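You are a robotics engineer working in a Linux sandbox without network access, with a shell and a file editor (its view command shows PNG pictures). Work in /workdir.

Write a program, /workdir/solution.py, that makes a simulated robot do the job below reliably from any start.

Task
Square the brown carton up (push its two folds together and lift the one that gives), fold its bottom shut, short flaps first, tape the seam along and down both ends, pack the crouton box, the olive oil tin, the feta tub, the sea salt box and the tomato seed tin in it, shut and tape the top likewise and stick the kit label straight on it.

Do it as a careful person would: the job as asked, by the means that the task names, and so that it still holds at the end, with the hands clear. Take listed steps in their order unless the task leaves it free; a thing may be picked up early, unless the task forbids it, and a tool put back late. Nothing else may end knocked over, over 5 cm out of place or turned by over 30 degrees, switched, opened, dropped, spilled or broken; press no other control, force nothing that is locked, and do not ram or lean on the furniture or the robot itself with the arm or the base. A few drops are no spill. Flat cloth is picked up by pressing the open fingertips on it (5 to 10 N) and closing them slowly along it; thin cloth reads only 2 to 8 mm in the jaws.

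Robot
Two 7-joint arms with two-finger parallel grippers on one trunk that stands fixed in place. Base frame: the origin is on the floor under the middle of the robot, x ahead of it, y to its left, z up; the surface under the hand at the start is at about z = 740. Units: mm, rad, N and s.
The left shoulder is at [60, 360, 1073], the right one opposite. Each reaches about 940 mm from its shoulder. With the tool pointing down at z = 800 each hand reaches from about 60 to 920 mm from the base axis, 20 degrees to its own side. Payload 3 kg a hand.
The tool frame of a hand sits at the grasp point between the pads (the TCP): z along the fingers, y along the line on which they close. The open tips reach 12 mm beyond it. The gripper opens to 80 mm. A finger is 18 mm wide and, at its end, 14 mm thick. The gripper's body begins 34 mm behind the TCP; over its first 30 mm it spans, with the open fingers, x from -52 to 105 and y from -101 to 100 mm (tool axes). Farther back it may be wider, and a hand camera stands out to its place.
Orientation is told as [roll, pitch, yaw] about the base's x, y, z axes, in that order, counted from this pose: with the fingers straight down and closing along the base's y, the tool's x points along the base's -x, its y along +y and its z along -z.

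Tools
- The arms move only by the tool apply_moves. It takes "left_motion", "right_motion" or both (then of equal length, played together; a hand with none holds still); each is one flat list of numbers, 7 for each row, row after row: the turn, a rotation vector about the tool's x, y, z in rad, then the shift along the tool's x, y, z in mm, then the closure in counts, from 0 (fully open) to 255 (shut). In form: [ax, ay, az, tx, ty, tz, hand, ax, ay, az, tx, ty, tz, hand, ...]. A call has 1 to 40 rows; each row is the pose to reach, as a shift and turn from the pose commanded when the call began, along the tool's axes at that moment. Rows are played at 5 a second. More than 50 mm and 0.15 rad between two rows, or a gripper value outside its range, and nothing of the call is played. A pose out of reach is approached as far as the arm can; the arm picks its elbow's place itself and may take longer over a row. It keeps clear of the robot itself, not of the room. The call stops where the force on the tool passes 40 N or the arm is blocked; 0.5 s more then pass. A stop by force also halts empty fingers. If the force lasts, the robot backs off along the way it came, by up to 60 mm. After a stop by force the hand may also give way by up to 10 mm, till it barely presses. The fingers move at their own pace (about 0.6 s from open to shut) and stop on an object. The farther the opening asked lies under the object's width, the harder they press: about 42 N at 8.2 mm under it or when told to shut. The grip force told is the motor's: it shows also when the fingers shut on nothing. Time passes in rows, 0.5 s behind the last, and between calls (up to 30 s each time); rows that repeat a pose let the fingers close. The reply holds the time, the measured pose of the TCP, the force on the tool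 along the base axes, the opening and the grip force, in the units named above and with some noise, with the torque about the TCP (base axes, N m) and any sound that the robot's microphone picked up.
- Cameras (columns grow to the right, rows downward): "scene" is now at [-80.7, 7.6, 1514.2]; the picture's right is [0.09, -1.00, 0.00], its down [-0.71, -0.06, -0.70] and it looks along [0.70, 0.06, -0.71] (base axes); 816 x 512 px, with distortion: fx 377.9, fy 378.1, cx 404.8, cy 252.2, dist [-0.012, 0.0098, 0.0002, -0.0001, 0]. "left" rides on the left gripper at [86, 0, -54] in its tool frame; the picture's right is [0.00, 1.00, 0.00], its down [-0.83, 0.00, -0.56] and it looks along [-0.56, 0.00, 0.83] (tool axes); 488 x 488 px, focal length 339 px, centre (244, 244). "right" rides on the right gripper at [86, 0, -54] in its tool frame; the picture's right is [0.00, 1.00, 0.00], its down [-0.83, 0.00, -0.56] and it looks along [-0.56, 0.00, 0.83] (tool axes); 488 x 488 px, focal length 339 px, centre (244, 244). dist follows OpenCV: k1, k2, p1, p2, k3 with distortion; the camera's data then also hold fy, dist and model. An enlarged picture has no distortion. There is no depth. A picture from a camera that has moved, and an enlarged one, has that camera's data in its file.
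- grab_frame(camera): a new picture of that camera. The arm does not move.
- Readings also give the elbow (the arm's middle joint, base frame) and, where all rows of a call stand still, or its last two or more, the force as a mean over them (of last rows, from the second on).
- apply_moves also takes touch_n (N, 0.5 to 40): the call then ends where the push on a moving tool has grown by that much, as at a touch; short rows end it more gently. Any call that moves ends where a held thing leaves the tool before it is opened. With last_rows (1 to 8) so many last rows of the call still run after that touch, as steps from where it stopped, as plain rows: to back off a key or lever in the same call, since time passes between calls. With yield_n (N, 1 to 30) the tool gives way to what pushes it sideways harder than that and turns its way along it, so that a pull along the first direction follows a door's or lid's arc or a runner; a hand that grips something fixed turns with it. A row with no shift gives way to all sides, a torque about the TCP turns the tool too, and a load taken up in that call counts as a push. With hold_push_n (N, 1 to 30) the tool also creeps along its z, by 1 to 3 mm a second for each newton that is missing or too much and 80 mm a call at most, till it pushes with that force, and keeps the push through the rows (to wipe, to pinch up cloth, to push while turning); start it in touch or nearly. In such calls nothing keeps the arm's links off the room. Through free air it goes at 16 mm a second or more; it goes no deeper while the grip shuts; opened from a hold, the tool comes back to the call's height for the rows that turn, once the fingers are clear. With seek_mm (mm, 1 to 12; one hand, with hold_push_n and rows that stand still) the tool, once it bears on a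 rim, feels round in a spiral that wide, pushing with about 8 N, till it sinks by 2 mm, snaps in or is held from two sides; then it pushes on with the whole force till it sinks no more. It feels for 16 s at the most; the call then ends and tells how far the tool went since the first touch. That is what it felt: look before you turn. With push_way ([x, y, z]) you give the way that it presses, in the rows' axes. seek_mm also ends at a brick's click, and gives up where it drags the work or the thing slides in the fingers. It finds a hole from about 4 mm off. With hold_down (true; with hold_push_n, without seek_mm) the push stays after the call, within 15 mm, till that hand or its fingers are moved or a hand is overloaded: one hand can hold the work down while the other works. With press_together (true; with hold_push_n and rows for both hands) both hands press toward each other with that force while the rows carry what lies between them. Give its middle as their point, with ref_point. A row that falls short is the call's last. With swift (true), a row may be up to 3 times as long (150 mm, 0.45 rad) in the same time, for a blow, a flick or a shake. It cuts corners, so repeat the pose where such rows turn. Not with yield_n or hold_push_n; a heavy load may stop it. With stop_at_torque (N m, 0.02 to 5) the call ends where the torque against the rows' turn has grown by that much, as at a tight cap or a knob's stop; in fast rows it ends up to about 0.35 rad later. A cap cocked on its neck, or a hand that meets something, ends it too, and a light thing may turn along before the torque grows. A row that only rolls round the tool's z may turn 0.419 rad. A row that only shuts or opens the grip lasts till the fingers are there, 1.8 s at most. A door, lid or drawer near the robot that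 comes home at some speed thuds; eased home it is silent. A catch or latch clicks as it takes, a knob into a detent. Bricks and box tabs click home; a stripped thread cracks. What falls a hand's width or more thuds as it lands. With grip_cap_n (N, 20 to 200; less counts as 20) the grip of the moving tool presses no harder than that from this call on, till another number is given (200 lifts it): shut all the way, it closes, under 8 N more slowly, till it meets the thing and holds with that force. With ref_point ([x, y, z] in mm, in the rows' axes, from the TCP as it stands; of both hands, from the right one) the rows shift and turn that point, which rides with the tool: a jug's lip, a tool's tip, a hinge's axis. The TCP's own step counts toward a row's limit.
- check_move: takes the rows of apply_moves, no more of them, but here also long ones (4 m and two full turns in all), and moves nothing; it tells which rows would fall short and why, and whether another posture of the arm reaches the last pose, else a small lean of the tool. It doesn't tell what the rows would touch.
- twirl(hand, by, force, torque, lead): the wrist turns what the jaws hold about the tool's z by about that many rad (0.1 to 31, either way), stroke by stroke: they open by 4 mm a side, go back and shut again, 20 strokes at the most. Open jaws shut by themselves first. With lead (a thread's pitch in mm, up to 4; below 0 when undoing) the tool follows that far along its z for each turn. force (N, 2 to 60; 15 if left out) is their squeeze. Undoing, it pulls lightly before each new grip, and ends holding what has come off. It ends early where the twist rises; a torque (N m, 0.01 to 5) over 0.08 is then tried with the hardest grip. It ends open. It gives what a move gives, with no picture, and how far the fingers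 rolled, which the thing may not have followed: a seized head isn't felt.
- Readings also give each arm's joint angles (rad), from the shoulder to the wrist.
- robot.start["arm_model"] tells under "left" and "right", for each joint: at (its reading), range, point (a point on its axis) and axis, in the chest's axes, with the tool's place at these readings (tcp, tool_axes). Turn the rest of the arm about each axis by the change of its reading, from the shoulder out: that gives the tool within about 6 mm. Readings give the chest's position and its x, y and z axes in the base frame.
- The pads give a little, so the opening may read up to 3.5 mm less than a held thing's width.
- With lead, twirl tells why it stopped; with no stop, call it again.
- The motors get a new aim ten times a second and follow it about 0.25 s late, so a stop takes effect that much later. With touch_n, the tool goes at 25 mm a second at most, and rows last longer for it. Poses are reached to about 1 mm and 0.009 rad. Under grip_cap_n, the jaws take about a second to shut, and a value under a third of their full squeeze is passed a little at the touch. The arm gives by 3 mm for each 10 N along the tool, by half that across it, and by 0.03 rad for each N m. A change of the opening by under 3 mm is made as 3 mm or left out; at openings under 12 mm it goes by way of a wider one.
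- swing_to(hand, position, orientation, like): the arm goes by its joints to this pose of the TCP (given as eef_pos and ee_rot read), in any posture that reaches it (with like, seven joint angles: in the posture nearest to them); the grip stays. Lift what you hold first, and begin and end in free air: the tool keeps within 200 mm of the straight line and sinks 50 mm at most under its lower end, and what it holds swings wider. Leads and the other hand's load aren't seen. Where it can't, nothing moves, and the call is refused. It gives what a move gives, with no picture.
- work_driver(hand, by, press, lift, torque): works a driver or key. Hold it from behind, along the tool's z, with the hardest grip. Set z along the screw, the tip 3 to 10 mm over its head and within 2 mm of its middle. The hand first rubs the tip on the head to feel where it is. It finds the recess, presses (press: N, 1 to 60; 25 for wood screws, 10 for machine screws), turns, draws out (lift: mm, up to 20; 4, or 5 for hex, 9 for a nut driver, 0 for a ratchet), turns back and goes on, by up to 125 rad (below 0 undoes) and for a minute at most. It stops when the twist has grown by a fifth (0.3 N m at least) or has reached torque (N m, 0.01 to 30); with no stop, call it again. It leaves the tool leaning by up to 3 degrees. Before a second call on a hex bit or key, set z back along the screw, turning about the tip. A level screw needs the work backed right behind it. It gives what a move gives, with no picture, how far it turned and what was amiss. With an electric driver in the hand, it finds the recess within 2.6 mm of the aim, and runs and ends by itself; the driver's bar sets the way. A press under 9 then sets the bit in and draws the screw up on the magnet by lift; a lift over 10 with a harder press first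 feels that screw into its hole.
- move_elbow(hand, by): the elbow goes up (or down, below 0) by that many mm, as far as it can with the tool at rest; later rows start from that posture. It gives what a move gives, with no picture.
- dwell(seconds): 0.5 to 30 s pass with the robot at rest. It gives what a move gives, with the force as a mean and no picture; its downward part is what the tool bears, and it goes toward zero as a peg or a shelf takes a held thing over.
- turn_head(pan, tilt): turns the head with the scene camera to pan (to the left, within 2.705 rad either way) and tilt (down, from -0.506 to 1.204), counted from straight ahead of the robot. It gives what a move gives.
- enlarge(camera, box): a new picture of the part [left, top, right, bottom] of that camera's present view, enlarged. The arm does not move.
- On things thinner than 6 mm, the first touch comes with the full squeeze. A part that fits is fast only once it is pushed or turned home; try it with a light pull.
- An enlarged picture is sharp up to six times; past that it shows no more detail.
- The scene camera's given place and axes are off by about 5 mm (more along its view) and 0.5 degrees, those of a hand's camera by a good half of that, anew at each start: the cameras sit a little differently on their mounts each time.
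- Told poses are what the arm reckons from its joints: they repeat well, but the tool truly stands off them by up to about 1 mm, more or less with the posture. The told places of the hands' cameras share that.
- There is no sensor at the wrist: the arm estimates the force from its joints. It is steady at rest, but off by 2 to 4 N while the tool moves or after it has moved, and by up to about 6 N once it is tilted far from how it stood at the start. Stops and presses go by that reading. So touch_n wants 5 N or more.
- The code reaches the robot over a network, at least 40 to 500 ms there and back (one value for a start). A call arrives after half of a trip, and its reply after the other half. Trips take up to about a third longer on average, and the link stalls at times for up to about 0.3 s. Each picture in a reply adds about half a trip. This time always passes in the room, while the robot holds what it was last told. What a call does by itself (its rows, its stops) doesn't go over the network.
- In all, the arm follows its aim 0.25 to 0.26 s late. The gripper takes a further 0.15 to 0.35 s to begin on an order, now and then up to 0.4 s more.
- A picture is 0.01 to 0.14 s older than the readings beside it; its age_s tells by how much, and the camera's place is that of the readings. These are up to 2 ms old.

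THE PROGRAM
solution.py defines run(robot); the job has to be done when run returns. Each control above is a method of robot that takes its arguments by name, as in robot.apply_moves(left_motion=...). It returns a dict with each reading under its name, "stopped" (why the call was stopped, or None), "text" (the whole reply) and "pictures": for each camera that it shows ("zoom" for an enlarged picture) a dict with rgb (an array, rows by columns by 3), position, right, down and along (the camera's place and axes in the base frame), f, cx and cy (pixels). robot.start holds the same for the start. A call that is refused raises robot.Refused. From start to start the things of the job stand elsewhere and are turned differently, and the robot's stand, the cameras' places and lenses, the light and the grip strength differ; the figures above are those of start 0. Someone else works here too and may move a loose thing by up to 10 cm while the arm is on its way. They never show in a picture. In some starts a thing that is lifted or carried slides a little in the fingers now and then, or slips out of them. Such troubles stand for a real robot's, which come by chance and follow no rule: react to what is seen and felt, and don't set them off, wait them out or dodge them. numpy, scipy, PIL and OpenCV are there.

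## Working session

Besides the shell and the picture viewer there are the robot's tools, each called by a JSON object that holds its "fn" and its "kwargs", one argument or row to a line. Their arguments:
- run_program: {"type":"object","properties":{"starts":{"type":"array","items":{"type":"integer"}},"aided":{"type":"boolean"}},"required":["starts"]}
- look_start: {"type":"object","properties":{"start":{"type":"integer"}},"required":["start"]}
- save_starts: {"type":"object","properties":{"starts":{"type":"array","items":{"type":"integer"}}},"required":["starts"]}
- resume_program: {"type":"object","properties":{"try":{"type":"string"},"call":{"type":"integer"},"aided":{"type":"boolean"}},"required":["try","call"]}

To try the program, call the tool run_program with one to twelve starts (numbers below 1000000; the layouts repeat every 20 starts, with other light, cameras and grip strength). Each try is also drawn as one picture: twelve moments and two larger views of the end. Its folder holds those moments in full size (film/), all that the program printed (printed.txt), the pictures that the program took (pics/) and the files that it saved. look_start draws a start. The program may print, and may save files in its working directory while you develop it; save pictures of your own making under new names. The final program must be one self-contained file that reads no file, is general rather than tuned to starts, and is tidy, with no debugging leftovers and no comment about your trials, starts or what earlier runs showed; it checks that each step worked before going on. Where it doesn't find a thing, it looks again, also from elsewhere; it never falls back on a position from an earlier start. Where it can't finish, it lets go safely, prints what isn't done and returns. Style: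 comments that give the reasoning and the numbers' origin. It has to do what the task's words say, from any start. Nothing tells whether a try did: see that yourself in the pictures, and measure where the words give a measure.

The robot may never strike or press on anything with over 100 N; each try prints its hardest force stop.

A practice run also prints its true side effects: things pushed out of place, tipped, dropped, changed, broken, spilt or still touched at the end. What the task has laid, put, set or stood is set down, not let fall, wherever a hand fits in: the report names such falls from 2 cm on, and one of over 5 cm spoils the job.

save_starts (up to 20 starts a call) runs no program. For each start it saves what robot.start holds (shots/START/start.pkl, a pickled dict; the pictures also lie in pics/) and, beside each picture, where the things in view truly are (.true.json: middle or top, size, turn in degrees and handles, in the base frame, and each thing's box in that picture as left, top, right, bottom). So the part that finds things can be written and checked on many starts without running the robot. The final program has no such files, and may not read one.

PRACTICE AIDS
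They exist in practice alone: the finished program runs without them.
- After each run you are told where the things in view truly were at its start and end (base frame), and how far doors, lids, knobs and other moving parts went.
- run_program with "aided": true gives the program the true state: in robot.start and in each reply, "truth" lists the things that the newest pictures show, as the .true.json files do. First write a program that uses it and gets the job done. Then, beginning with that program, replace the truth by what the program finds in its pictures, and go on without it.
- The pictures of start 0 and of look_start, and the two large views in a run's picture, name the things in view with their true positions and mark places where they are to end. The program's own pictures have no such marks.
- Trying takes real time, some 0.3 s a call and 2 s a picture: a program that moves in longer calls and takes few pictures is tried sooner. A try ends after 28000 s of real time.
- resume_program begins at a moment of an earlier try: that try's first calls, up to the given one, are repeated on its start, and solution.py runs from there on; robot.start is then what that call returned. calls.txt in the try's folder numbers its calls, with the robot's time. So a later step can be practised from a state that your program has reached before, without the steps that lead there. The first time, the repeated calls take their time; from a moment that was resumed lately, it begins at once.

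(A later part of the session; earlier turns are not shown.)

```bash
cd /workdir && cat src/00_head.py src/05_box.py src/10_arm.py src/20_move.py
```

```text
"""Erect, tape, pack and label the brown carton with two arms.

Units are mm, N and degrees unless a name says otherwise. A pose is (position, axes) in the base
frame; a step of a path is (position, axes, jaw opening).
"""
import functools
import itertools

import cv2
import numpy as np
from scipy import ndimage
from scipy.optimize import least_squares
from scipy.sparse import coo_matrix
from scipy.sparse.csgraph import connected_components
from scipy.spatial import cKDTree
from scipy.spatial.distance import cdist
from scipy.spatial.transform import Rotation

HANDS = ('left', 'right')
SIDE = {'left': 1, 'right': -1}
OTHER = {'left': 'right', 'right': 'left'}
TABLE = 740.0
X, Y, Z = np.eye(3)
DOWN = np.diag([-1.0, 1.0, -1.0])  # tool axes at roll = pitch = yaw = 0


class Unfinished(Exception):
    """A step did not work and cannot be put right."""


def sin(a):
    return np.sin(np.radians(a))


def cos(a):
    return np.cos(np.radians(a))


def turn(axis, a):
    """Rotation by a about base axis 0, 1 or 2; a may be an array."""
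    i, j = (axis + 1) % 3, (axis + 2) % 3
    m = np.zeros(np.shape(a) + (3, 3))
    m[..., axis, axis] = 1
    m[..., i, i] = m[..., j, j] = cos(a)
    m[..., j, i] = sin(a)
    m[..., i, j] = -sin(a)
    return m


def rx(a):
    return turn(0, a)


def ry(a):
    return turn(1, a)


def rz(a):
    return turn(2, a)


def norm(v):
    return np.linalg.norm(v, axis=-1)


def unit(v):
    v = np.asarray(v, float)
    return v / norm(v)[..., None]


def wrap(a, period=360):
    return (a + period / 2) % period - period / 2


def axes(z, x):
    """Tool axes with the fingers along z and the camera toward x."""
    z = unit(z)
    x = unit(np.asarray(x, float) - z * np.dot(x, z))
    return np.c_[x, np.cross(z, x), z]


def rotvec(m):
    return Rotation.from_matrix(m).as_rotvec()


def rotmat(v):
    return Rotation.from_rotvec(v).as_matrix()


class Box:
    """A block: its middle, its axes and its size along them."""

    CORNERS = np.array(list(itertools.product((-1, 1), repeat=3)))

    def __init__(self, centre, axes, size):
        self.centre, self.axes, self.half = np.array(centre, float), axes, np.array(size, float) / 2

    def at(self, local):
        return self.centre + np.asarray(local, float) @ self.axes.T

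    def corners(self):
        return self.at(self.CORNERS * self.half)

    def yaw(self):
        return np.degrees(np.arctan2(self.axes[1, 0], self.axes[0, 0]))

    def distance(self, points):
        """How far points lie outside; below 0 inside."""
        e = np.abs((points - self.centre) @ self.axes) - self.half
        return norm(np.maximum(e, 0)) + np.minimum(e.max(-1), 0)

    def hides(self, points, eye):
        """Whether the block lies between the eye and the points; its own outline stays seen."""
        a, d = (eye - self.centre) @ self.axes, (points - eye) @ self.axes + 1e-9
        half = np.maximum(self.half - 0.7, 0.05)
        t0, t1 = (-half - a) / d, (half - a) / d
        enter, leave = np.minimum(t0, t1).max(-1), np.maximum(t0, t1).min(-1)
        return (enter < leave) & (enter < 1) & (leave > 0)

    def edges(self, foot=True):
        """The edges as pairs of ends; without those that stand on the table unless foot."""
        ends = [(a, b) for a, b in itertools.combinations(self.CORNERS, 2)
                if np.abs(a - b).sum() == 2 and (foot or a[2] + b[2] > -2)]
        return self.at(np.array(ends) * self.half)


def standing(xy, yaw, size, foot=TABLE):
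    return Box([xy[0], xy[1], foot + size[2] / 2], rz(yaw), size)


# ---------------------------------------------------------------------------------------------
# The arms' geometry. It is that of the right arm with all joints at 0, as the arm model of the
# robot tells it; the left arm is its mirror image. Joint angles are in rad.

LIMITS = np.array([[-2.86, 2.86], [-1.73, 1.73], [-2.86, 2.86], [0.1, 3.04], [-2.86, 2.86], [-0.58, 3.12],
                   [-3.65, 2.08]])
SHOULDER = np.array([60, -360, 1073.0])
UPPER_ARM, FOREARM, WRIST = np.array([[82.5, 0, 316], [-82.5, 0, 384], [-88, 0, 207.1]])
MIRROR = {'left': np.diag([1.0, -1, 1]), 'right': np.eye(3)}

# The hand in its tool axes, as the robot's description and the pictures show it.
HAND_BOXES = [Box((0, 0, -71), np.eye(3), (44, 202, 74)),      # body
              Box((-41, 0, -61), np.eye(3), (22, 34, 38)),     # the black box on its back
              Box((89, 0, -63), np.eye(3), (32, 32, 34)),      # camera
              Box((48, 0, -66), np.eye(3), (52, 16, 20))]      # the camera's stalk
HAND_BALLS = np.array([[0, 0, -5, 22], [0, 40, -15, 27], [0, -40, -15, 27], [0, 72, -70, 46], [0, -72, -70, 46],
                       [-5, 0, -68, 52], [89, 0, -63, 28]], float)


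def skin(box, pitch=14):
    """Points on the faces of a block."""
    p = np.stack(np.meshgrid(*[np.linspace(-1, 1, int(2 * h / pitch) + 2) for h in box.half]), -1).reshape(-1, 3)
    return box.at(p[np.abs(p).max(1) == 1] * box.half)


HAND_SKIN = np.concatenate([skin(b) for b in HAND_BOXES])


def finger(opening, side):
    """A finger is 18 wide; it is 14 thick at its tip and flares to 26."""
    return np.array([(x, side * (opening / 2 + y * thick), z) for z, thick in ((12, 14), (-6, 20), (-25, 26), (-34, 26))
                     for x in (-9, 9) for y in (0, 1)])


def hand_points(step):
    p, r, opening = step
    return p + np.concatenate([HAND_SKIN, finger(opening, 1), finger(opening, -1)]) @ r.T


def link_axes(q):
    a = np.degrees(q)
    upper = rz(a[..., 0]) @ ry(a[..., 1]) @ rz(a[..., 2])
    fore = upper @ ry(a[..., 3])
    rolled = fore @ rz(a[..., 4])
    wrist = rolled @ ry(a[..., 5])
    return upper, fore, rolled, wrist, wrist @ rz(a[..., 6])


def tool_pose(q, hand):
    upper, fore, _, wrist, tool = link_axes(q)
    m = MIRROR[hand]
    return (SHOULDER + upper @ UPPER_ARM + fore @ FOREARM + wrist @ WRIST) @ m, m @ tool @ m


def postures(step, hand):
    """Joint angles that reach a pose: four in closed form for each angle of the last joint."""
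    m, q7 = MIRROR[hand], np.arange(LIMITS[6, 0] + 0.03, LIMITS[6, 1], 0.04)
    wrist = m @ step[1] @ m @ rz(-np.degrees(q7))
    w = m @ step[0] - SHOULDER - wrist @ WRIST
    a, b = norm(UPPER_ARM), norm(FOREARM)
    found = []
    with np.errstate(invalid='ignore'):
        q4 = (np.arccos(((w * w).sum(-1) - a * a - b * b) / (2 * a * b))
              + np.arctan2(UPPER_ARM[0], UPPER_ARM[2]) - np.arctan2(FOREARM[0], FOREARM[2]))
        u, v = FOREARM + UPPER_ARM @ ry(np.degrees(q4)), np.einsum('nji,nj->ni', wrist, w)
        for bend in (1, -1):
            reach = bend * np.sqrt(u[:, 0] ** 2 - v[:, 1] ** 2)
            q5 = np.arctan2(0, u[:, 0]) - np.arctan2(v[:, 1], reach)
            q6 = np.arctan2(reach, u[:, 2]) - np.arctan2(v[:, 0], v[:, 2])
            upper = wrist @ ry(-np.degrees(q6)) @ rz(-np.degrees(q5)) @ ry(-np.degrees(q4))
            for s in (1, -1):
                found.append(np.stack([np.arctan2(s * upper[:, 1, 2], s * upper[:, 0, 2]),
                                       s * np.arccos(np.clip(upper[:, 2, 2], -1, 1)),
                                       np.arctan2(s * upper[:, 2, 1], -s * upper[:, 2, 0]), q4, q5, q6, q7], -1))
    middle = LIMITS.mean(1)
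    q = middle + wrap(np.concatenate(found) - middle, 2 * np.pi)
    return q[joint_margin(q) > 0]


def joint_margin(q):
    return np.nan_to_num(np.minimum(q - LIMITS[:, 0], LIMITS[:, 1] - q).min(-1), nan=-1)


ARM_RADII = np.array([62, 62, 62, 58, 58, 60, 60, 52, 42, 42, 54, 54, 50, 48, 48, 48, 48], float)


def arm_balls(q, hand):
    """Middles of the balls (ARM_RADII) that cover upper arm, elbow, forearm and wrist."""
    upper, fore, rolled, wrist, _ = link_axes(q)
    elbow = SHOULDER + upper @ UPPER_ARM
    joint = elbow + fore @ FOREARM
    parts = [(SHOULDER + 0 * elbow, upper, [(0, 0, 120), (0, 0, 190), (0, 0, 250)]),
             (elbow, upper, [(0, -55, 0), (0, 55, 0)]),
             (joint, rolled, [(0, 0, -290), (0, 0, -230), (0, 35, -170), (0, 80, -120), (0, 80, -70), (0, 40, 0),
                              (0, 76, 0), (0, 0, 0)]),
             (joint, wrist, [(-88, 0, t) for t in (-30, 3, 35, 70)])]
    return np.concatenate([o[..., None, :] + np.array(p, float) @ np.swapaxes(r, -1, -2) for o, r, p in parts],
                          -2) @ MIRROR[hand]


def all_balls(q, hand, load):
    """Middles and radii of the balls that cover the arm, the hand and its load (tool axes)."""
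    p, r = tool_pose(q, hand)
    carried = np.r_[HAND_BALLS, load]
    return (np.concatenate([arm_balls(q, hand), p[..., None, :] + carried[:, :3] @ np.swapaxes(r, -1, -2)], -2),
            np.r_[ARM_RADII, carried[:, 3]])


def ball_gap(centres, radii, hand, boxes, other=None):
    """The least room between the balls of an arm and the table, the robot and the blocks."""
    x, y, z = np.moveaxis(centres, -1, 0)
    # Toward the sides the table holds things up to 110 mm high that are not looked at.
    gap = z - TABLE - np.clip((np.abs(y) + radii - 560) * 1.5, 0, 110)
    gap = np.minimum(gap, np.hypot(x + 110, y) - 90)  # trunk and head
    post = np.hypot(x - SHOULDER[0], y - SHOULDER[1] * -SIDE[hand]) - 72 + np.maximum(0, z - 1130)
    gap[..., 10:] = np.minimum(gap, post)[..., 10:]
    for box in boxes:
        gap = np.minimum(gap, box.distance(centres))
    if other is not None:
        gap = np.minimum(gap, (norm(centres[..., None, :] - other[0]) - other[1]).min(-1))
    gap = (gap - radii).min(-1)
    n = len(ARM_RADII)
    if len(radii) > n:  # the hand against its own upper arm
        own = norm(centres[..., n:, None, :] - centres[..., None, :7, :]) - radii[n:, None] - radii[:7]
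        gap = np.minimum(gap, own.min((-1, -2)))
    return gap


def chains(path, hand, boxes, other=None):
    """For each posture at the first step: the best worst margin along the path from it.

    The margin is the distance from the joints' limits in rad, or the arm's room in units of
    100 mm. No joint may jump by over 0.55 rad from one step to the next.
    """
    later, worst = None, None
    for step in path[::-1]:
        q = postures(step, hand)
        if not len(q):
            return q, np.zeros(0)
        margin = np.minimum(joint_margin(q), ball_gap(arm_balls(q, hand), ARM_RADII, hand, boxes, other) / 100)
        if later is not None:
            jump = cdist(q, later, 'chebyshev')
            margin = np.minimum(margin, np.where(jump < 0.55, worst, -1).max(1))
        later, worst = q, margin
    return later, worst


def route(start, goal, gap, need=30):
    """Corners of a way through joint space that keeps the room; two trees grow till they meet."""
    rng = np.random.default_rng(0)
    ends = gap(np.array([start, goal]))

    def free(a, b):
        q = np.linspace(a, b, int(np.abs(b - a).max() / 0.04) + 2)
        # Near its ends the way cannot have more room than they have.
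        least = np.minimum(ends[0] - 3 + 40 * np.abs(q - start).max(1), ends[1] - 3 + 40 * np.abs(q - goal).max(1))
        return (gap(q) >= np.minimum(need, least)).all()

    if free(start, goal):
        return [start, goal]
    trees = [[start]], [[goal]]  # each branch is kept as its whole way from the root
    for i in range(4000):
        mine, theirs = trees[i % 2], trees[1 - i % 2]
        q = start + (goal - start) * rng.random() + rng.normal(0, rng.choice((0.3, 0.9)), 7)
        q = np.clip(q, LIMITS[:, 0] + 0.1, LIMITS[:, 1] - 0.1)
        branch = mine[norm(np.array([b[-1] for b in mine]) - q).argmin()]
        q = branch[-1] + (q - branch[-1]) * min(1, 0.8 / norm(q - branch[-1]))
        if not free(branch[-1], q):
            continue
        mine.append(branch + [q])
        rest = theirs[norm(np.array([b[-1] for b in theirs]) - q).argmin()]
        if free(q, rest[-1]):
            way = (mine[-1] + rest[::-1])[::1 - 2 * (i % 2)]
            corners, at = [start], 0
            while at < len(way) - 1:
                at = next(j for j in range(len(way) - 1, at, -1) if j == at + 1 or free(way[at], way[j]))
                corners.append(way[at])
            return corners
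    return None


# ---------------------------------------------------------------------------------------------
# Moving

FAST, SLOW, CREEP = 45, 11, 3  # mm a row. A knock rises by about 5 N for each mm a row.
NO_LOAD = np.zeros((0, 4))
EASY = np.array([0.3, 0.2, 0.1, 2.0, 0, 1.2, 0])  # elbow up, forearm not twisted


class Stopped(Exception):
    """A move did not get to its end."""


def shifted(step, by, opening=None):
    return step[0] + by, step[1], step[2] if opening is None else opening


def back(step, by, opening=None):
    """The step drawn back along the fingers."""
    return shifted(step, -by * step[1][:, 2], opening)


def between(a, b, part):
    return a[0] + (b[0] - a[0]) * part, a[1] @ rotmat(rotvec(a[1].T @ b[1]) * part), b[2]


def distance(a, b):
    """Shift (mm) and turn (rad) between two poses."""
    return norm(b[0] - a[0]), norm(rotvec(a[1].T @ b[1]))


def filled(paths, pace, turning=None):
    """Paths of equal length with steps put in, so that none is longer than the pace."""
    turning = turning or min(0.14, max(0.05, pace / 130))
    out = [[p[0]] for p in paths]
    for i in range(1, len(paths[0])):
        n = max(int(np.ceil(max(s / pace, t / turning, 1e-3))) for s, t in (distance(p[i - 1], p[i]) for p in paths))
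        for o, p in zip(out, paths):
            o += [between(p[i - 1], p[i], k / n) for k in range(1, n + 1)]
    return out


class Arms:
    """Keeps each hand's aim, as rows are counted from it, and the last readings."""

    def __init__(self, robot):
        self.robot, self.reading = robot, robot.start
        self.aim = {h: (*self.pose(h), 80) for h in HANDS}
        self.load = {h: NO_LOAD for h in HANDS}
        self.heard = ''

    def pose(self, hand):
        turned = Rotation.from_euler('xyz', self.reading[hand + '_ee_rot']).as_matrix()
        return np.array(self.reading[hand + '_eef_pos'], float), turned @ DOWN

    def joints(self, hand):
        return np.array(self.reading[hand + '_joint angles'], float)

    def force(self, hand):
        return np.array(self.reading[hand + '_ft_force'], float)

    def opening(self, hand):
        return self.reading[hand + '_opening']

    def balls(self, hand):
        return all_balls(self.joints(hand), hand, self.load[hand])

    def anchor(self, *hands):
        """Count from where a free hand really is; that takes out its sag and its lag."""
        for h in hands:
            self.aim[h] = (*self.pose(h), self.aim[h][2])

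    def take(self, reply):
        self.reading = reply
        self.heard += ' '.join(t for t in reply['text'].split('\n') if t.startswith('heard'))

    def rows(self, hand, steps):
        p0, r0, _ = self.aim[hand]
        return [float(v) for p, r, opening in steps
                for v in (*rotvec(r0.T @ r), *(r0.T @ (p - p0)), round(255 * (1 - opening / 80)))]

    def move(self, pace=SLOW, rest=1, touch=None, cap=None, **paths):
        """Take one hand or both through their steps. With touch, tells whether a touch ended it."""
        hands = list(paths)
        steps = filled([[self.aim[h]] + list(paths[h]) for h in hands], pace)
        steps = [s[1:] + s[-1:] * rest for s in steps]
        options = {k: v for k, v in (('touch_n', touch), ('grip_cap_n', cap)) if v}
        for i in range(0, len(steps[0]), 40):
            part = {h: s[i:i + 40] for h, s in zip(hands, steps)}
            self.take(self.robot.apply_moves(**{h + '_motion': self.rows(h, s) for h, s in part.items()}, **options))
            self.aim.update({h: s[-1] for h, s in part.items()})
            why = self.reading['stopped']
            if not why and any(np.greater(distance(self.pose(h), self.aim[h]), (16, 0.12)).any() for h in hands):
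                why = 'out of reach'
            if why:
                self.anchor(*hands)
                if touch and 'touch' in why:
                    return True
                raise Stopped(why + self.reading['text'].split('chest')[-1][-200:] * (why == 'out of reach'))  # DEV
                raise Stopped(why)
        return False

    def jaws(self, cap=None, rest=3, **openings):
        self.move(rest=rest, cap=cap, **{h: [shifted(self.aim[h], 0, o)] for h, o in openings.items()})

    def press(self, force, reach, rest=None, **ways):
        """Feel forward, each hand along its way, till it pushes with the force; False if none is met.

        The arms give by about 0.3 mm for each newton. rest: the forces that were read in free air.
        """
        rest, gone = rest or {h: self.force(h) for h in ways}, dict.fromkeys(ways, 0.0)
        for _ in range(25):
            lack = {h: force + (self.force(h) - rest[h]) @ way for h, way in ways.items()}
            if all(-0.5 * force < miss < 0.15 * force for miss in lack.values()):
                return True
            if max(gone.values()) > reach:
                break
            step = {h: np.clip(0.28 * miss, -3, 3) for h, miss in lack.items()}
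            gone = {h: gone[h] + step[h] for h in ways}
            self.move(CREEP, **{h: [shifted(self.aim[h], step[h] * way)] for h, way in ways.items()})
        return False

    def settle(self, limit, **goals):
        """Make up for the arms' give: aim beyond the goals, by up to the limit, till they are reached."""
        for _ in range(4):
            miss = {h: goal[0] - self.pose(h)[0] for h, goal in goals.items()}
            if max(norm(m) for m in miss.values()) < 1:
                break
            for h, goal in goals.items():
                beyond = self.aim[h][0] + miss[h] - goal[0]
                miss[h] = shifted(goal, beyond * min(1, limit / (norm(beyond) + 1e-6)))
            self.move(CREEP, **{h: [step] for h, step in miss.items()})

    def nudge(self, pace=SLOW, **shifts):
        self.move(pace, **{h: [shifted(self.aim[h], by)] for h, by in shifts.items()})

    def reaches(self, **paths):
        """Whether the robot says that it can follow the paths from its present posture."""
        count = len(next(iter(paths.values())))
        keep = np.unique(np.linspace(0, count - 1, 40).round().astype(int))
        reply = self.robot.check_move(**{h + '_motion': self.rows(h, [p[i] for i in keep]) for h, p in paths.items()})
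        return 'short' not in reply['text']

    def swing(self, hand, step, like):
        roll_pitch_yaw = Rotation.from_matrix(step[1] @ DOWN).as_euler('xyz')
        self.take(self.robot.swing_to(hand=hand, position=step[0].tolist(), orientation=roll_pitch_yaw.tolist(),
                                      like=like.tolist()))
        self.anchor(hand)
        if self.reading['stopped']:
            raise Stopped(self.reading['stopped'])

    def travel(self, hand, path, boxes):
        """Go to the path's first step, round the blocks, in a posture that suits the whole path."""
        other = self.balls(OTHER[hand])
        q, margin = chains(filled([path], 60, 0.25)[0], hand, boxes)
        if not len(q) or margin.max() <= 0:
            raise Stopped(f'no posture of the {hand} arm fits')

        def gap(q):
            return ball_gap(*all_balls(q, hand, self.load[hand]), hand, boxes, other)

        now = self.joints(hand)
        worth = np.minimum(np.minimum(margin, 0.3), gap(q) / 50 + 0.1) - 0.04 * norm(q - now) - 0.04 * norm(q - EASY)
        way = route(now, q[worth.argmax()], gap)
        if way is None:
            raise Stopped(f'no free way for the {hand} arm')
        for a, b in zip(way, way[1:]):
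            # swing_to takes only ways on which the tool goes nearly straight, so go in short legs.
            todo = list(np.linspace(a, b, int(np.abs(b - a).max() / 0.9) + 2)[1:])
            while todo:
                step = (*tool_pose(todo[0], hand), self.aim[hand][2])
                try:
                    self.swing(hand, step, todo[0])
                except self.robot.Refused:
                    if np.abs(todo[0] - a).max() > 0.2:
                        todo.insert(0, (a + todo[0]) / 2)
                        continue
                    self.move(FAST, **{hand: [step]})
                a = todo.pop(0)
        self.move(**{hand: [path[0]]})
        self.anchor(hand)
```

```bash
cd /workdir && cat src/40_steps.py src/50_job.py
```

```text
# ---------------------------------------------------------------------------------------------
# Where the hands go on the carton
#
# It is 240 by 170 inside, of 3.5 mm card; its walls are 101 high and its flaps 87 long. The hinges
# lie on the inner faces, those of the long flaps 4 mm above those of the short ones.

CARD, LONG, SHORT, FLAP = 3.5, 240, 170, 87
END, FLANK = LONG / 2 + CARD, SHORT / 2 + CARD  # the outer faces, from the middle
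TAPE, TAIL = 48, 56  # the tape's width, and how far it is to go down the ends
CREASED, SHUT = (48, 48, 86, 86), (90, 90, 90, 90)  # the flaps as they spring back, and under the tape


def tip_on(point, normal, r, opening):
    """The step that puts the fingertips' rear edge at a point of a face with this outward normal.

    That edge is the one away from the camera. Where the front edge would cut into the face, the
    tips rest on that one.
    """
    return np.array(point, float) - r @ (-9, 0, 12) + normal * max(0, -18 * (r[:, 0] @ normal)), r, opening


def placed(step, origin, frame):
    return origin + frame @ step[0], frame @ step[1], step[2]


def pair(steps):
    """Steps of (left, right) as the two paths of a move."""
    return dict(zip(HANDS, zip(*steps)))


def leaning(side, lean):
    """Fingers down, camera toward +y or -y, and the wrist leaning that way."""
    return axes((0, -side * sin(lean), -cos(lean)), (0, side * cos(lean), -sin(lean)))


# The fingers take the folds this far toward the bottom flaps. When the tube has been stood on end,
# the hands, then upright, end that much higher over the things on the table.
FOLD_OFFSET, FOLD_OPENING = 22, 20


def folds(flat, angle, gap=0, up=0):
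    """Both hands at the folds of the carton as it opens; angle is that inside the folds.

    The crease between the lower walls stays on the table. The right fold is the one that gives: the
    right fingers lean over it, so as to push on its upper layer, and lift it as they push. From 55
    degrees on the long wall rises too, which keeps the line between the folds level.
    """
    tilt = max(0, min(angle - 55, np.interp(angle, (55, 90, 120), (16, 35, 45))))
    crease = np.array([-FOLD_OFFSET, -35, TABLE + 5 + up])
    left = crease + Z + LONG * np.array([0, cos(tilt), sin(tilt)])
    right = crease + SHORT * np.array([0, -cos(angle - tilt), sin(angle - tilt)])
    # The arms give under the 10 N that it takes to start the folds; after that it takes 2 N.
    squeeze = (np.interp(angle, (2, 8, 14, 25, 60, 90), (2, 4, 3, 0, -2, -3)) - gap) * unit(left - right)
    steps = []
    for side, point, lean, height in ((1, left, np.interp(angle - tilt, (55, 80, 90), (4, 35, 55)), 2.8),
                                      (-1, right, np.interp(angle, (0, 50, 90, 135), (-12, -20, 0, 50)), 9)):
        r = leaning(side, lean)
        step = (point - side * squeeze - r @ (-9, 0, 12 - height), r, FOLD_OPENING)
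        steps.append(placed(step, np.r_[flat[:2], 0], rz(flat[2])))
    return steps


def tube_grip(centre, frame, gap, lean=78):
    """Both hands on the short walls of the tube, opened to its stop at 135 degrees.

    There it is rigid, and the folds lie straight across from each other. The fingers hold on a
    wall only within some 15 degrees of its normal.
    """
    return [placed(tip_on((-FOLD_OFFSET, s * (FLANK + gap), 8 * s), s * Y, leaning(s, lean), FOLD_OPENING), centre, frame)
            for s in (1, -1)]


def tube_turn(xy, yaw):
    """The tube is stood on end in the air, bottom flaps up. Its corners sweep a radius of 220 mm."""
    return [tube_grip(np.r_[xy, TABLE + 290], rz(yaw * u) @ ry(90 * u), -4) for u in np.linspace(0, 1, 7)]


def tube_release(xy, yaw):
    """The hands leave the tube that stands on end. It follows them for 45 mm."""
    return [tube_grip(np.r_[xy, TABLE + 137 + up], rz(yaw) @ ry(90), gap)
            for gap, up in ((-4, 0), (30, 0), (70, 25), (75, 190))]


class Carton:
    """The squared carton: x across the seam and away from the robot, y along it to the left.

    Heights count from the hinges of the upper short flaps. Bottom up, it stands on its top flaps.
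    """

    def __init__(self, xy, yaw, bottom_up, skew=0, flaps=(0, 0, 0, 0), taped=False):
        self.xy, self.yaw, self.bottom_up, self.skew, self.taped = np.array(xy, float), yaw, bottom_up, skew, taped
        self.flaps = np.array(flaps, float)  # near, far, right, left; 0 is upright and 90 is shut
        self.origin = np.r_[self.xy, TABLE + (182.5 if bottom_up else 98.5)]
        self.frame = rz(yaw)

    def with_flaps(self, flaps, taped=False):
        return Carton(self.xy, self.yaw, self.bottom_up, self.skew, flaps, taped)

    def step(self, step):
        return placed(step, self.origin, self.frame)

    def at(self, local):
        return self.origin + np.asarray(local, float) @ self.frame.T

    def block(self):
        """All the room that it takes up."""
        rise = FLAP * cos(min(self.flaps.min(), 90)) + 8
        return standing(self.xy, self.yaw, (2 * FLANK + 4, 2 * END + 4 + SHORT * abs(sin(self.skew)),
                                            self.origin[2] + rise - TABLE))

    def outline(self):
        """Its edges and its panels."""
        edges, panels, askew = [], [], rz(self.skew)
        sides = [(s * SHORT / 2 * askew @ X, s * X, LONG, 4) for s in (-1, 1)]
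        sides += [(s * LONG / 2 * Y, s * askew @ Y, SHORT, 0) for s in (-1, 1)]
        for (middle, out, width, level), bent in zip(sides, self.flaps):
            hinge = self.at(middle + level * Z)
            for length, angle, inset in ((TABLE - hinge[2], 0, -1), (FLAP, bent, 5)):
                frame = self.frame @ axes(Z * cos(angle) - out * sin(angle), out * cos(angle) + Z * sin(angle))
                panels.append(Box(hinge + frame @ (CARD / 2, 0, length / 2), frame, (CARD, width - inset, abs(length))))
                rim = np.array([(1, 1, -1), (1, 1, 1), (1, -1, 1), (1, -1, -1), (1, 1, -1)]) * panels[-1].half
                edges.append(line(*panels[-1].at(rim[:5 if length < 0 else 4])))
            edges.append(line(*panels[-1].at(rim[1:3] * (-1, 1, 1))))
        if self.taped:  # the walls and the long flaps' ends still show, and so do the tape's edges
            edges = edges[::3] + [e[::2] for e in edges[1:6:3]] + [line(*self.lane(s * TAPE / 2)) for s in (1, -1)]
        return np.concatenate(edges), panels

    def lane(self, x):
        """The corners of a line that runs with the tape, x off its middle."""
        return self.at([(x, -END, 7.5 - TAIL), (x, -END, 7.5), (x, END, 7.5), (x, END, 7.5 - TAIL)])

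    def view_from(self, side):
        """A hand over one end, its camera looking down into the carton."""
        return self.step((np.array([0, side * 190, 165.0]), leaning(side, 0), 80))

    def short_flap_grip(self, side, opening, up=0):
        """Jaws from above over a short flap, 30 mm down it."""
        return self.step((np.array([0, side * (END - CARD / 2), 69 + up]), rz(self.skew) @ DOWN, opening))

    def straddle(self, side, angle, radius, opening, roll=0, gap=0, out=0, up=0):
        """A hand at one end, its jaws astride the near long flap's side edge.

        The inner finger is on the short flap, which stands at the angle, at the radius from its
        hinge. roll turns the hand with the long flap.
        """
        r = axes((0, -side * cos(25), -sin(25)), Z)
        along, normal = np.array([0, -side * sin(angle), cos(angle)]), np.array([0, side * cos(angle), sin(angle)])
        point = (-FLANK + CARD / 2, side * (LONG / 2 + out), up) + along * radius + normal * (CARD + gap)
        hinge = np.array([-SHORT / 2, 0, 4])
        return self.step(placed(shifted(tip_on(point, normal, r, opening), -hinge), hinge, ry(roll)))

    def folding(self, side):
        """The way of a hand while it holds the short flaps down and bends the near long flap over them."""
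        down = lambda *roll, **more: self.straddle(side, 89.5, 22.5, 0, *roll, **more)
        way = [self.straddle(side, 0, 35, 24, gap=35, up=110), self.straddle(side, 0, 35, 24, gap=35), down(), down(38)]
        if side < 0:
            return way + [down(34, up=25, out=50)]
        return way + [down(34, up=42), down(54, up=42), down(54, up=42, out=50)]

    def push(self, side, angle, gap=0):
        """Shut fingers on a long flap: the right hand's on the near one (side -1), the left's on the far one.

        The hands stand back to back, as close as they can, so that their pushes hardly turn the carton.
        The right one leans toward the robot, out of the far flap's way. The fingertips, 28 mm across,
        roll from their inner edge to their outer one and never slide.
        """
        along, normal = np.array([-side * sin(angle), 0, cos(angle)]), np.array([side * cos(angle), 0, sin(angle)])
        r = ry(-28 * (side < 0)) @ leaning(side, 15)
        edge = -14 if r[:, 1] @ normal > -0.01 else 14
        point = (side * SHORT / 2, side * 28, 4) + along * (54 - edge)
        return self.step((point + normal * (CARD + gap) - r @ (-9, edge, 12), r, 0))

    def fingers_on(self, side, x, y, height, opening, lean=0):
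        """Fingertips over the shut top, the camera and the lean toward the hand's own end."""
        return self.step(tip_on((x, y, 7.5 + height), Z, leaning(side, lean), opening))

    def gun(self, y, height, angle):
        """The gun's origin and axes with its roller across the seam; at angle 0 it points down."""
        ahead = np.array([0, sin(angle), -cos(angle)])
        return self.at((0, y, 7.5 + height)), self.frame @ axes(-X, ahead)

    def inside(self, y, z, opening, lean=0):
        """A hand in the open carton. It is 157 deep with its camera and fits only at x = 26."""
        return self.at((26, y, z - self.origin[2])), self.frame @ rx(lean) @ DOWN, opening

    def label(self, laid, up=0, opening=0, away=0):
        """The left hand as it rolls the label out over the near flap and half of the tape."""
        r = axes((0, -cos(62), -sin(62)), X)
        return self.step((np.array([-42, laid - 57, 7.5 + up]) - r[:, 2] * (109.5 - laid + away), r, opening))


def find_carton(views, guess, others, spread):
    """The carton near the guess, and the share of its edges that were seen.

    spread: how far off the guess may be in place, in yaw, in skew and in the flaps' angles.
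    """
    def carton(x):
        return Carton(x[:2], x[2], guess.bottom_up, x[3], x[4:], guess.taped)

    x = np.r_[guess.xy, guess.yaw, guess.skew, guess.flaps]
    spread = np.repeat(spread, (2, 1, 1, 4))
    # The flaps are fitted when the place is known, as the search is surer with fewer unknowns.
    for part in ((1, 1, 1, 1, 0, 0, 0, 0), (0, 0, 0, 0, 1, 1, 1, 1), (0.3,) * 8):
        x, quality = fit(lambda x: carton(x).outline(), x, spread * part + 1e-3, views, others, 12, (1, 0.3))
    return carton(x), quality


def search_carton(views, guess, others, spread):
    """Like find_carton, for a carton that may have been moved by 100 mm and turned."""
    def carton(x):
        return Carton(x[:2], x[2], guess.bottom_up, guess.skew, guess.flaps, guess.taped)

    shifts = [s for s in grid_of(range(-105, 106, 30), range(-105, 106, 30), (-14, 0, 14)) if norm(s[:2]) < 125]
    fits = [fit(lambda x: carton(x).outline(), np.r_[guess.xy, guess.yaw] + s, (11, 11, 5), views, others, 30, (1,))
            for s in shifts]
    return max((find_carton(views, carton(x), others, spread) for x, _ in sorted(fits, key=lambda f: -f[1])[:4]),
               key=lambda f: f[1])


def taped_share(views, c):
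    """The shares of the right tail, the seam and the left tail that show tape.

    Tape takes the blue out of the card's colour. Where it glares, another picture shows that.
    """
    def blue(view, points):
        r, _, b = np.moveaxis(sample(view.log, view.project(points)), -1, 0)
        return b - r

    shares = []
    for leg, normal in enumerate(np.array([-Y, Z, Y]) @ c.frame.T):
        lines = np.array([np.linspace(*c.lane(x)[leg:leg + 2], 14)[1:-1] for x in (-38, -14, 14, 38)])
        step = np.zeros(lines.shape[1])
        for v in views:
            if unit(v.eye - lines[0, 0]) @ normal > 0.15:
                b = blue(v, lines)
                step = np.maximum(step, (b[::3].max(0) - b[1:3].max(0)) * v.shows(lines).all(0))
        if DEBUG: DEBUG.append(step.round(2))  # DEV
        shares.append(np.mean(step > 0.25))
    return np.array(shares)


def wall_grip(centre, yaw, roll, gap, tilt=None):
    """Open jaws against both end walls; roll turns the carton over, about its seam.

    The wrists lean up by 12 degrees at both ends of the turn; the camera starts below.
    """
    tilt = 12 * (roll / 90 - 1) if tilt is None else tilt
    return [placed(tip_on((0, s * (END + gap), 9), s * Y, axes((0, -s * cos(tilt), sin(tilt)), -Z), 80),
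                   centre, rz(yaw) @ ry(roll)) for s in (1, -1)]


def turn_over(start, goal, height, gap=-3.3):
    """The steps that turn the carton over; it is held at this height when bottom up."""
    top = TABLE + 235  # its open flaps then clear the feeder
    steps = [wall_grip(np.r_[start.xy, z], start.yaw, 0, gap) for z in (height, top)]
    steps += [wall_grip(np.r_[start.xy + (goal.xy - start.xy) * u, top], start.yaw + (goal.yaw - start.yaw) * u,
                        180 * u, gap) for u in np.linspace(0, 1, 13)[1:]]
    return steps + [wall_grip(np.r_[goal.xy, 2 * TABLE + 190 - height], goal.yaw, 180, gap)]


# The jaws take the handle at its front end, near the gun's centre of weight. They lean 25 degrees
# toward the roller, which keeps the wrist within its range all the way round the carton.
GUN_GRIP = (np.array([-176, 32.7, 5.0]), ry(-25) @ DOWN @ rz(180), 0)


def gun_at(pose, grip):
    """The gun's origin and axes, from the pose of the hand and its grip."""
    frame = pose[1] @ grip[1].T
    return pose[0] - frame @ grip[0], frame


def find_gun_grip(view, pose, guess):
    """How the hand holds the gun, or None. The handle can slide and tip in the jaws."""
    def grip(x):
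        return guess[0] + (x[0], 0, x[1]), ry(x[2]) @ guess[1], 0

    def model(x):
        origin, frame = gun_at(pose, grip(x))
        return origin + GUN_EDGES @ frame.T, gun_boxes(origin, frame)[:4]

    fits = [fit(model, (0, 0, 0), spread, [view], (), 3) for spread in ((1.5, 1.5, 1), (6, 5, 4))]
    x, quality = max(fits, key=lambda f: f[1])
    if DEBUG: DEBUG.append((x, quality))  # DEV
    return grip(x) if quality > 0.45 else None


# The roller's way (y, height, the gun's angle): up the right end, along the seam, down the left end.
TAPE_WAY = [(-175, -50, 5), (-136, -50, 5), (-136, 12, 5), (0, 12, 5), (112, 12, 5), (112, 12, -58), (136, 12, -58),
            (136, -62, -58), (136, -62, -35), (175, -30, -35)]


def label_grip(label, opening):
    """The label's first 28.5 mm stand out over the feeder's bar and tip up into the slanting jaws."""
    r = axes((cos(50), 0, -sin(50)), Y)
    return placed((np.array([-28.5, 0, 0]) - 25 * r[:, 2], r, opening), np.r_[label[:2], LABEL_LEVEL], rz(label[2]))


# ---------------------------------------------------------------------------------------------
# Keeping track of the table

def above(x, y, z, yaw=0, pitch=0, hand='left'):
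    """A step with open jaws pointing down, told for the left hand and mirrored for the right."""
    return np.array([x, y * SIDE[hand], z], float), rz(yaw * SIDE[hand]) @ ry(pitch) @ DOWN, 80


STAND_BY = (380, 540, 1100)  # here a hand is out of the head's sight of the table
# Turning the hands between the pictures tells where the cameras sit on them.
FIRST_LOOKS = (STAND_BY, (430, 330, 1080), (450, 240, 1080, -60), (600, 260, 1080, -130), (520, 300, 1060, -50, 30),
               (560, 190, 1100, 0, -8))
FURTHER_LOOKS = ((450, 520, 1020, 0, 15), (620, 480, 1020, -50, 15), (420, 400, 1000, 50), (680, 330, 1050, -20, 20),
                 (340, 200, 1020, 0, 15))


CARTON_SEEN = 0.42  # a right fit shows over half of the edges, a wrong one a third at most


class Job:
    """The robot, and where the things were last seen."""

    def __init__(self, robot):
        self.arms = Arms(robot)
        self.eyes = Eyes(self.arms)
        self.room, self.seen, self.views = Room({}, 0), {}, []
        self.carton = self.clutter = self.tube_place = self.work_place = None
        self.gun_grip = None  # the right hand's pose in the axes of the gun, while it holds it

    def put(self, name, place):
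        self.seen[name], self.room.things[name] = place, THINGS[name][1](place)

    def remove(self, name):
        self.room.things.pop(name, None)

    def blocks(self, *without):
        return self.room.without(*without).blocks() + ([self.carton.block()] if self.carton else [])

    def go(self, **paths):
        """Take the hands, one after the other, to the first steps of their paths."""
        for hand, path in paths.items():
            self.arms.travel(hand, path, self.room.blocks() + (self.carton.outline()[1] if self.carton else []))

    def stand_by(self, *hands):
        self.go(**{h: [above(*STAND_BY, hand=h)] for h in hands})

    def seek(self, name, views, reach=None):
        """Find a thing within reach of where it was, or anywhere."""
        find, _, size = THINGS[name]
        area = WHOLE_TABLE if reach is None else near(THINGS[name][1](self.seen[name])[0].centre, size + reach)
        place = find(views, area, self.blocks(name))
        if place is not None:
            self.put(name, place)
        return place is not None

    def search(self, names, views=(), hands=HANDS):
        """Look from more and more places till the things are found."""
        views = list(views)
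        for look in (None,) + FURTHER_LOOKS:
            if look:
                self.go(**{h: [above(*look, hand=h)] for h in hands})
                views += [self.eyes.hand(h) for h in hands]
            names = [name for name in names if not self.seek(name, views)]
            if not names:
                return
        raise Unfinished('cannot find the ' + ' or the '.join(names))

    def look(self, name, hands):
        """Look at a thing again from where the hands are; tells by how much it has moved."""
        old = THINGS[name][1](self.seen[name])
        views = [self.eyes.hand(h) for h in hands]
        if not self.seek(name, views, 15):
            views.append(self.eyes.scene(near(old[0].centre, THINGS[name][2] + 120)))
            if not self.seek(name, views, 120):
                self.arms.nudge(FAST, **{h: Z * max(10, TABLE + 300 - self.arms.aim[h][0][2]) for h in hands})
                self.stand_by(*hands)
                self.search([name], self.overview(), hands)
                return np.inf
        return max(cdist(a.corners(), b.corners()).min(1).max() for a, b in zip(old, self.room.things[name]))

    def overview(self):
        return [self.eyes.scene((300, 1000, y - 200, y + 200), TABLE + 120) for y in (430, 0, -430)]

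    def look_round(self):
        """Someone may have moved something; tells whether it is so."""
        self.stand_by(*HANDS)
        views, before = self.overview() + [self.eyes.hand(h) for h in HANDS], dict(self.room.things)
        for name in before:
            old = self.seen[name]
            if self.seek(name, views, 15) or self.seek(name, views, 120):
                if cdist(before[name][0].corners(), self.room.things[name][0].corners()).min(1).max() < 9:
                    self.put(name, old)  # that came from closer pictures
        return any(norm(before[name][0].centre - self.room.things[name][0].centre) > 0 for name in before)

    def see_carton(self, hands, spread=(5, 3, 1, 4)):
        """Measure the carton from where the hands are; tells by how much its corners have moved."""
        old, blocks = self.carton, self.room.blocks()
        self.views = [self.eyes.hand(h) for h in hands] + [self.eyes.scene(near(old.xy, 190), old.origin[2] + FLAP)]
        c, quality = find_carton(self.views, old, blocks, spread)
        if quality < CARTON_SEEN:
            note('carton not there q%.2f' % quality)  # DEV
            self.views[-1] = self.eyes.scene(near(old.xy, 290), old.origin[2] + FLAP)
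            c, quality = search_carton(self.views, old, blocks, spread)
        note('carton', _f(c.xy), _f([c.yaw, c.skew], 1), _f(c.flaps), 'q%.2f' % quality, true_carton())  # DEV
        if quality < CARTON_SEEN:
            raise Unfinished('cannot find the carton')
        self.carton = c
        return norm(c.xy - old.xy) + 2.6 * abs(c.yaw - old.yaw)

    def look_at_carton(self, guess, spread=(7, 4, 1, 4)):
        """Measure the carton well, with the hands over its ends."""
        self.carton = guess
        for _ in range(3):
            self.go(**{h: [self.carton.view_from(SIDE[h])] for h in HANDS})
            if self.see_carton(HANDS, spread) < 50:
                break
        return self.carton

    def come_to_carton(self, paths):
        """Take the hands to the first steps of paths(carton), and see that it has stayed where it was."""
        for _ in range(4):
            c = self.carton
            self.go(**paths(c))
            if self.see_carton(list(paths(c))) < 7:
                self.carton = c
                return c
            self.look_at_carton(self.carton)
        raise Unfinished('the carton does not stay in its place')


def survey(job):
    """Look at the table from all sides, calibrate the cameras and find everything."""
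    arms, eyes = job.arms, job.eyes
    arms.move(FAST, **{h: [(np.r_[arms.aim[h][0][:2] - (30, 0), STAND_BY[2]], arms.aim[h][1], 80),
                           above(*STAND_BY, hand=h)] for h in HANDS})
    eyes.aim_head()
    views = job.overview()
    for look in FIRST_LOOKS:
        arms.move(FAST, **{h: [above(*look, hand=h)] for h in HANDS})
        views += [eyes.hand(h) for h in HANDS]
    eyes.mounts, eyes.tints = calibrate(views), tints(views)
    for v in views:
        v.tint(eyes.tints[v.camera])
    job.seek('leaflet', views)  # only an obstacle, which need not be there
    job.search([name for name in THINGS if name != 'leaflet'], views)
    job.room.front = find_front(views, job.blocks())
    job.clutter = find_clutter(views, job.blocks(), job.room.front)
```

```bash
cd /workdir && cat src/65_shut.py; dev/lg runs/070_start1 150 170 220; dev/lg runs/072_start1 150 170 200 | tail -8
```

```text
# ---------------------------------------------------------------------------------------------
# Shutting and taping

def fold_flaps(job):
    """Fold the short flaps, then the long ones over them.

    A long flap jams on the short ones' side edges unless these are right down, and all spring back.
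    So each hand holds a short flap down with one finger while its jaws bend the near long flap over.
    """
    arms, c = job.arms, job.come_to_carton(lambda c: {h: c.folding(SIDE[h]) for h in HANDS})

    def both(*pose, **more):
        return [c.straddle(SIDE[h], *pose, **more) for h in HANDS]

    def edge(hand, opening, roll, **more):
        return c.straddle(SIDE[hand], 89.5, 22.5, opening, roll, **more)

    def unhook(hand):
        """The inner finger is wedged between the two flaps. Drawn upward, it would take the carton along."""
        step = edge(hand, 14, 38)
        arms.move(rest=3, **{hand: [step, shifted(step, 4 * SIDE[hand] * step[1][:, 1])]})
        arms.move(5, **{hand: [edge(hand, 14, 38, up=8, out=14)]})

    def st(n):  # DEV
        T = _P.truth; t = T['brown carton']; d = (np.array(t['centre']) - c.at(((-1 if c.bottom_up else 1) * (FLANK - 1.75), 0, -46.5))) @ c.frame  # DEV
        w = 'bottom' if c.bottom_up else 'top'; note('fold', n, 'd', _f(d), 'y%.0f t%d' % (t['yaw'] + 90 - c.yaw, t['tilt']), *['%.0f' % T[f'brown carton {k} {w} flap']['now'] for k in ('front', 'back', 'left', 'right')], 'L', _f(arms.force('left') @ c.frame), 'R', _f(arms.force('right') @ c.frame))  # DEV

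    arms.jaws(rest=0, cap=200, left=24, right=24)
    arms.move(25, **pair([both(0, 35, 24, gap=35)]))
    arms.move(**pair([both(0, 35, 24, gap=6)] + [both(a, 35, 24) for a in range(0, 26, 5)]))
    arms.jaws(left=7, right=7)
    arms.move(**pair([both(a, np.interp(a, (25, 70, 89.5), (35, 19, 22.5)), 7) for a in np.linspace(30, 89.5, 13)]))
    arms.jaws(left=0, right=0)
    st('grip')  # DEV
    arms.move(**pair([both(89.5, 22.5, 0, roll) for roll in np.linspace(0, 38, 11)]))
    # The long flap now holds the short ones. The left hand takes it higher up and bends it further.
    unhook('left')
    st('unhook')  # DEV
    arms.move(left=[edge('left', 22, 37, up=20, out=14), edge('left', 22, 36, up=42)])
    st('up')  # DEV
    arms.jaws(left=0)
    unhook('right')
    arms.move(right=[edge('right', 22, 37, up=25, out=50)])
    st('out')  # DEV
    arms.move(left=[shifted(edge('left', 0, roll, up=42), -1.5 * Z) for roll in (40, 45, 50, 55)])
    st('roll')  # DEV
    # The right hand takes the flap over, shuts it, and pins the carton down against the next push.
    c.flaps[:] = 54, 0, 88, 88
    arms.nudge(25, right=c.frame @ (0, -20, 70))
    job.go(right=[shifted(c.push(-1, 53, 30), 75 * Z), c.push(-1, 53), c.push(-1, 90)])
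    arms.move(25, right=[c.push(-1, 53, 25)])
    arms.move(right=[c.push(-1, 53, gap) for gap in (8, 4, 0)])
    arms.jaws(left=22)
    arms.move(left=[edge('left', 22, 54, up=42, out=50)])
    st('over')  # DEV
    arms.move(right=[c.push(-1, a) for a in range(55, 91, 5)] + [c.push(-1, 90, gap) for gap in (-3, -6)])
    st('near')  # DEV
    c.flaps[0] = 90
    arms.nudge(25, left=c.frame @ (0, 20, 70))
    job.go(left=[shifted(c.push(1, 0, 20), 70 * Z), c.push(1, 0), c.push(1, 90)])
    arms.move(25, left=[c.push(1, 0, 20)])
    arms.move(left=[c.push(1, 0, 6)] + [c.push(1, a) for a in range(0, 91, 5)] + [c.push(1, 90, -3)])
    st('far')  # DEV
    arms.move(**pair([[c.push(SIDE[h], a) for h in HANDS] for a in range(88, 29, -5)]))
    arms.move(25, **{h: [shifted(c.push(SIDE[h], 30, 15), c.frame @ (0, SIDE[h] * 40, 80))] for h in HANDS})


def shut(job):
    """Creased to 90 degrees, the long flaps spring back half way; that keeps the short ones down."""
    fold_flaps(job)
    job.look_at_carton(job.carton.with_flaps(CREASED), (7, 4, 1, 7))


def take_gun(job):
    arms = job.arms

    def grip():
        return shifted(placed(GUN_GRIP, *job.seen['tape gun']), 0, 42)

    for _ in range(5):
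        job.go(right=[shifted(back(grip(), 70), 60 * Z), grip()])
        if job.look('tape gun', ['right']) > 25:
            continue
        arms.move(25, right=[back(grip(), 70), back(grip(), 30)])
        if not arms.move(touch=10, right=[grip()]):
            arms.jaws(cap=200, right=0)
            if abs(arms.opening('right') - 22) < 4:
                job.remove('tape gun')
                job.gun_grip, p, r = GUN_GRIP, GUN_GRIP[0], GUN_GRIP[1]
                arms.load['right'] = np.c_[(GUN_BALLS[:, :3] - p) @ r, GUN_BALLS[:, 3]]
                arms.nudge(right=30 * Z)
                arms.nudge(25, right=80 * Z)
                return
            arms.jaws(right=42)
        arms.move(25, right=[back(grip(), 70)])
    raise Unfinished('cannot pick up the tape gun')


def put_gun_back(job):
    arms, home = job.arms, job.seen['tape gun']
    step = placed(job.gun_grip, *home)
    job.go(right=[shifted(step, 110 * Z), step])
    arms.move(25, right=[shifted(step, 14 * Z)])
    arms.move(CREEP, right=[shifted(step, Z)])
    let_go(arms, 'right', 42)
    job.gun_grip = None
    job.put('tape gun', home)
    arms.move(25, right=[back(arms.aim['right'], 60), shifted(back(arms.aim['right'], 60), 60 * Z)])


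def lay_tape(job):
    """Run the gun up the right end, along the seam and down the left end, and cut the tape."""
    def hold(c):
        """The left hand shuts both flaps with its open jaws, which leave the tape's lane free."""
        return [c.fingers_on(1, 0, 62, height, 64, 50) for height in (120, 60, 0)]

    arms = job.arms
    c = job.come_to_carton(lambda c: {'right': [placed(job.gun_grip, *c.gun(*way)) for way in [(-175, 80, 5)] + TAPE_WAY],
                                      'left': hold(c)})
    along, holds = c.frame @ Y, hold(c)

    def gun(y, height, angle):
        return placed(job.gun_grip, *c.gun(y, height, angle))

    def roller():
        """Where the roller is aimed: along the seam, and above the top."""
        p, r, _ = arms.aim['right']
        return ((p - r @ job.gun_grip[1].T @ job.gun_grip[0] - c.origin) @ c.frame - 7.5 * Z)[1:]

    def tell(tag):  # DEV
        note(tag, _f(roller(), 1), 'F', _f(arms.force('right') @ c.frame), '|', _f(arms.force('left') @ c.frame), arms.heard[7:50]); arms.heard = ''  # DEV

    true_gun()  # DEV
    arms.move(20, left=holds[1:2])
    free = {'left': arms.force('left')}
    arms.move(7, left=holds[2:])
    arms.press(20, 14, free, left=-Z)
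    tell('held')  # DEV
    arms.move(25, right=[gun(-170, -45, 5)])
    arms.move(right=[gun(-150, -45, 5)])
    arms.move(CREEP, right=[gun(-141, -45, 5)])
    free = {'right': arms.force('right')}
    if not arms.press(6, 20, free, right=along):
        raise Unfinished('the roller does not meet the carton')
    wall = roller()[0]
    tell('wall')  # DEV
    arms.move(6, right=[gun(wall, -3, 5)] + [gun(-END - (-END - wall) * cos(a), -3 + 12.5 * sin(a), 5) for a in (20, 45, 70, 90)]
              + [gun(-105, 9.5, 5)])
    tell('corner')  # DEV
    arms.press(7, 8, free, right=-Z)
    top = roller()[1]
    tell('top')  # DEV
    arms.move(right=[gun(-20, top, 5)])
    # 100 mm of tape hold the flaps down.
    arms.nudge(6, left=12 * Z)
    arms.nudge(FAST, left=c.frame @ (0, 110, 110))
    job.stand_by('left')
    arms.move(right=[gun(112, top, 5)])
    tell('end')  # DEV
    # To roll down the end the gun must trail far over, and the left hand must hold the carton again.
    arms.move(right=[gun(112, 24, 5)] + [gun(112, 24, angle) for angle in np.linspace(5, -58, 9)])
    holds = [c.fingers_on(1, 45, -50, height, 17) for height in (70, 0)]
    job.go(left=holds)
    arms.move(20, left=[shifted(holds[1], 10 * Z)])
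    arms.move(CREEP, left=[shifted(holds[1], 3 * Z)])
    arms.press(18, 14, left=-Z)
    tell('held')  # DEV
    # Pressed on while it rounds this corner, the roller would hook behind it.
    arms.move(5, right=[gun(118, 14, -58)] + [gun(END + 16 * sin(a), 16 * cos(a), -58) for a in (0, 30, 60, 90)]
              + [gun(END + 16, -12, -58)])
    if not arms.press(7, 16, right=-along):
        raise Unfinished('the roller does not meet the carton')
    wall = roller()[0]
    tell('wall')  # DEV
    arms.move(6, right=[gun(wall, -56, -58)])
    tell('down')  # DEV
    for angle in range(-52, -25, 4):  # tipped up, the gun sets its blade on the tape
        arms.move(right=[gun(wall, -56, angle)])
        if 'snap' in arms.heard:
            break
    tell(angle)  # DEV
    arms.move(right=[gun(150, -52, angle), gun(175, -30, angle)])
    arms.nudge(25, left=100 * Z, right=c.frame @ (0, 0, 70))
    job.stand_by('left')


def tape(job):
    take_gun(job)
    lay_tape(job)
    put_gun_back(job)
    c = job.look_at_carton(job.carton.with_flaps(SHUT, True), (7, 4, 1, 0))
    DEBUG[:] = [0]; note('taped', _f(taped_share(job.views, c), 2), _f([d.min() for d in DEBUG[1:]], 2)); DEBUG.clear()  # DEV


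def shut_bottom(job):
    shut(job)


def tape_bottom(job):
    tape(job)


def shut_top(job):
    job.look_at_carton(job.carton)
    shut(job)


def tape_top(job):
    tape(job)awk: fatal: cannot open file `/workdir/runs/runs/070_start1/log.txt' for reading: No such file or directory
awk: fatal: cannot open file `/workdir/runs/runs/072_start1/log.txt' for reading: No such file or directory
```

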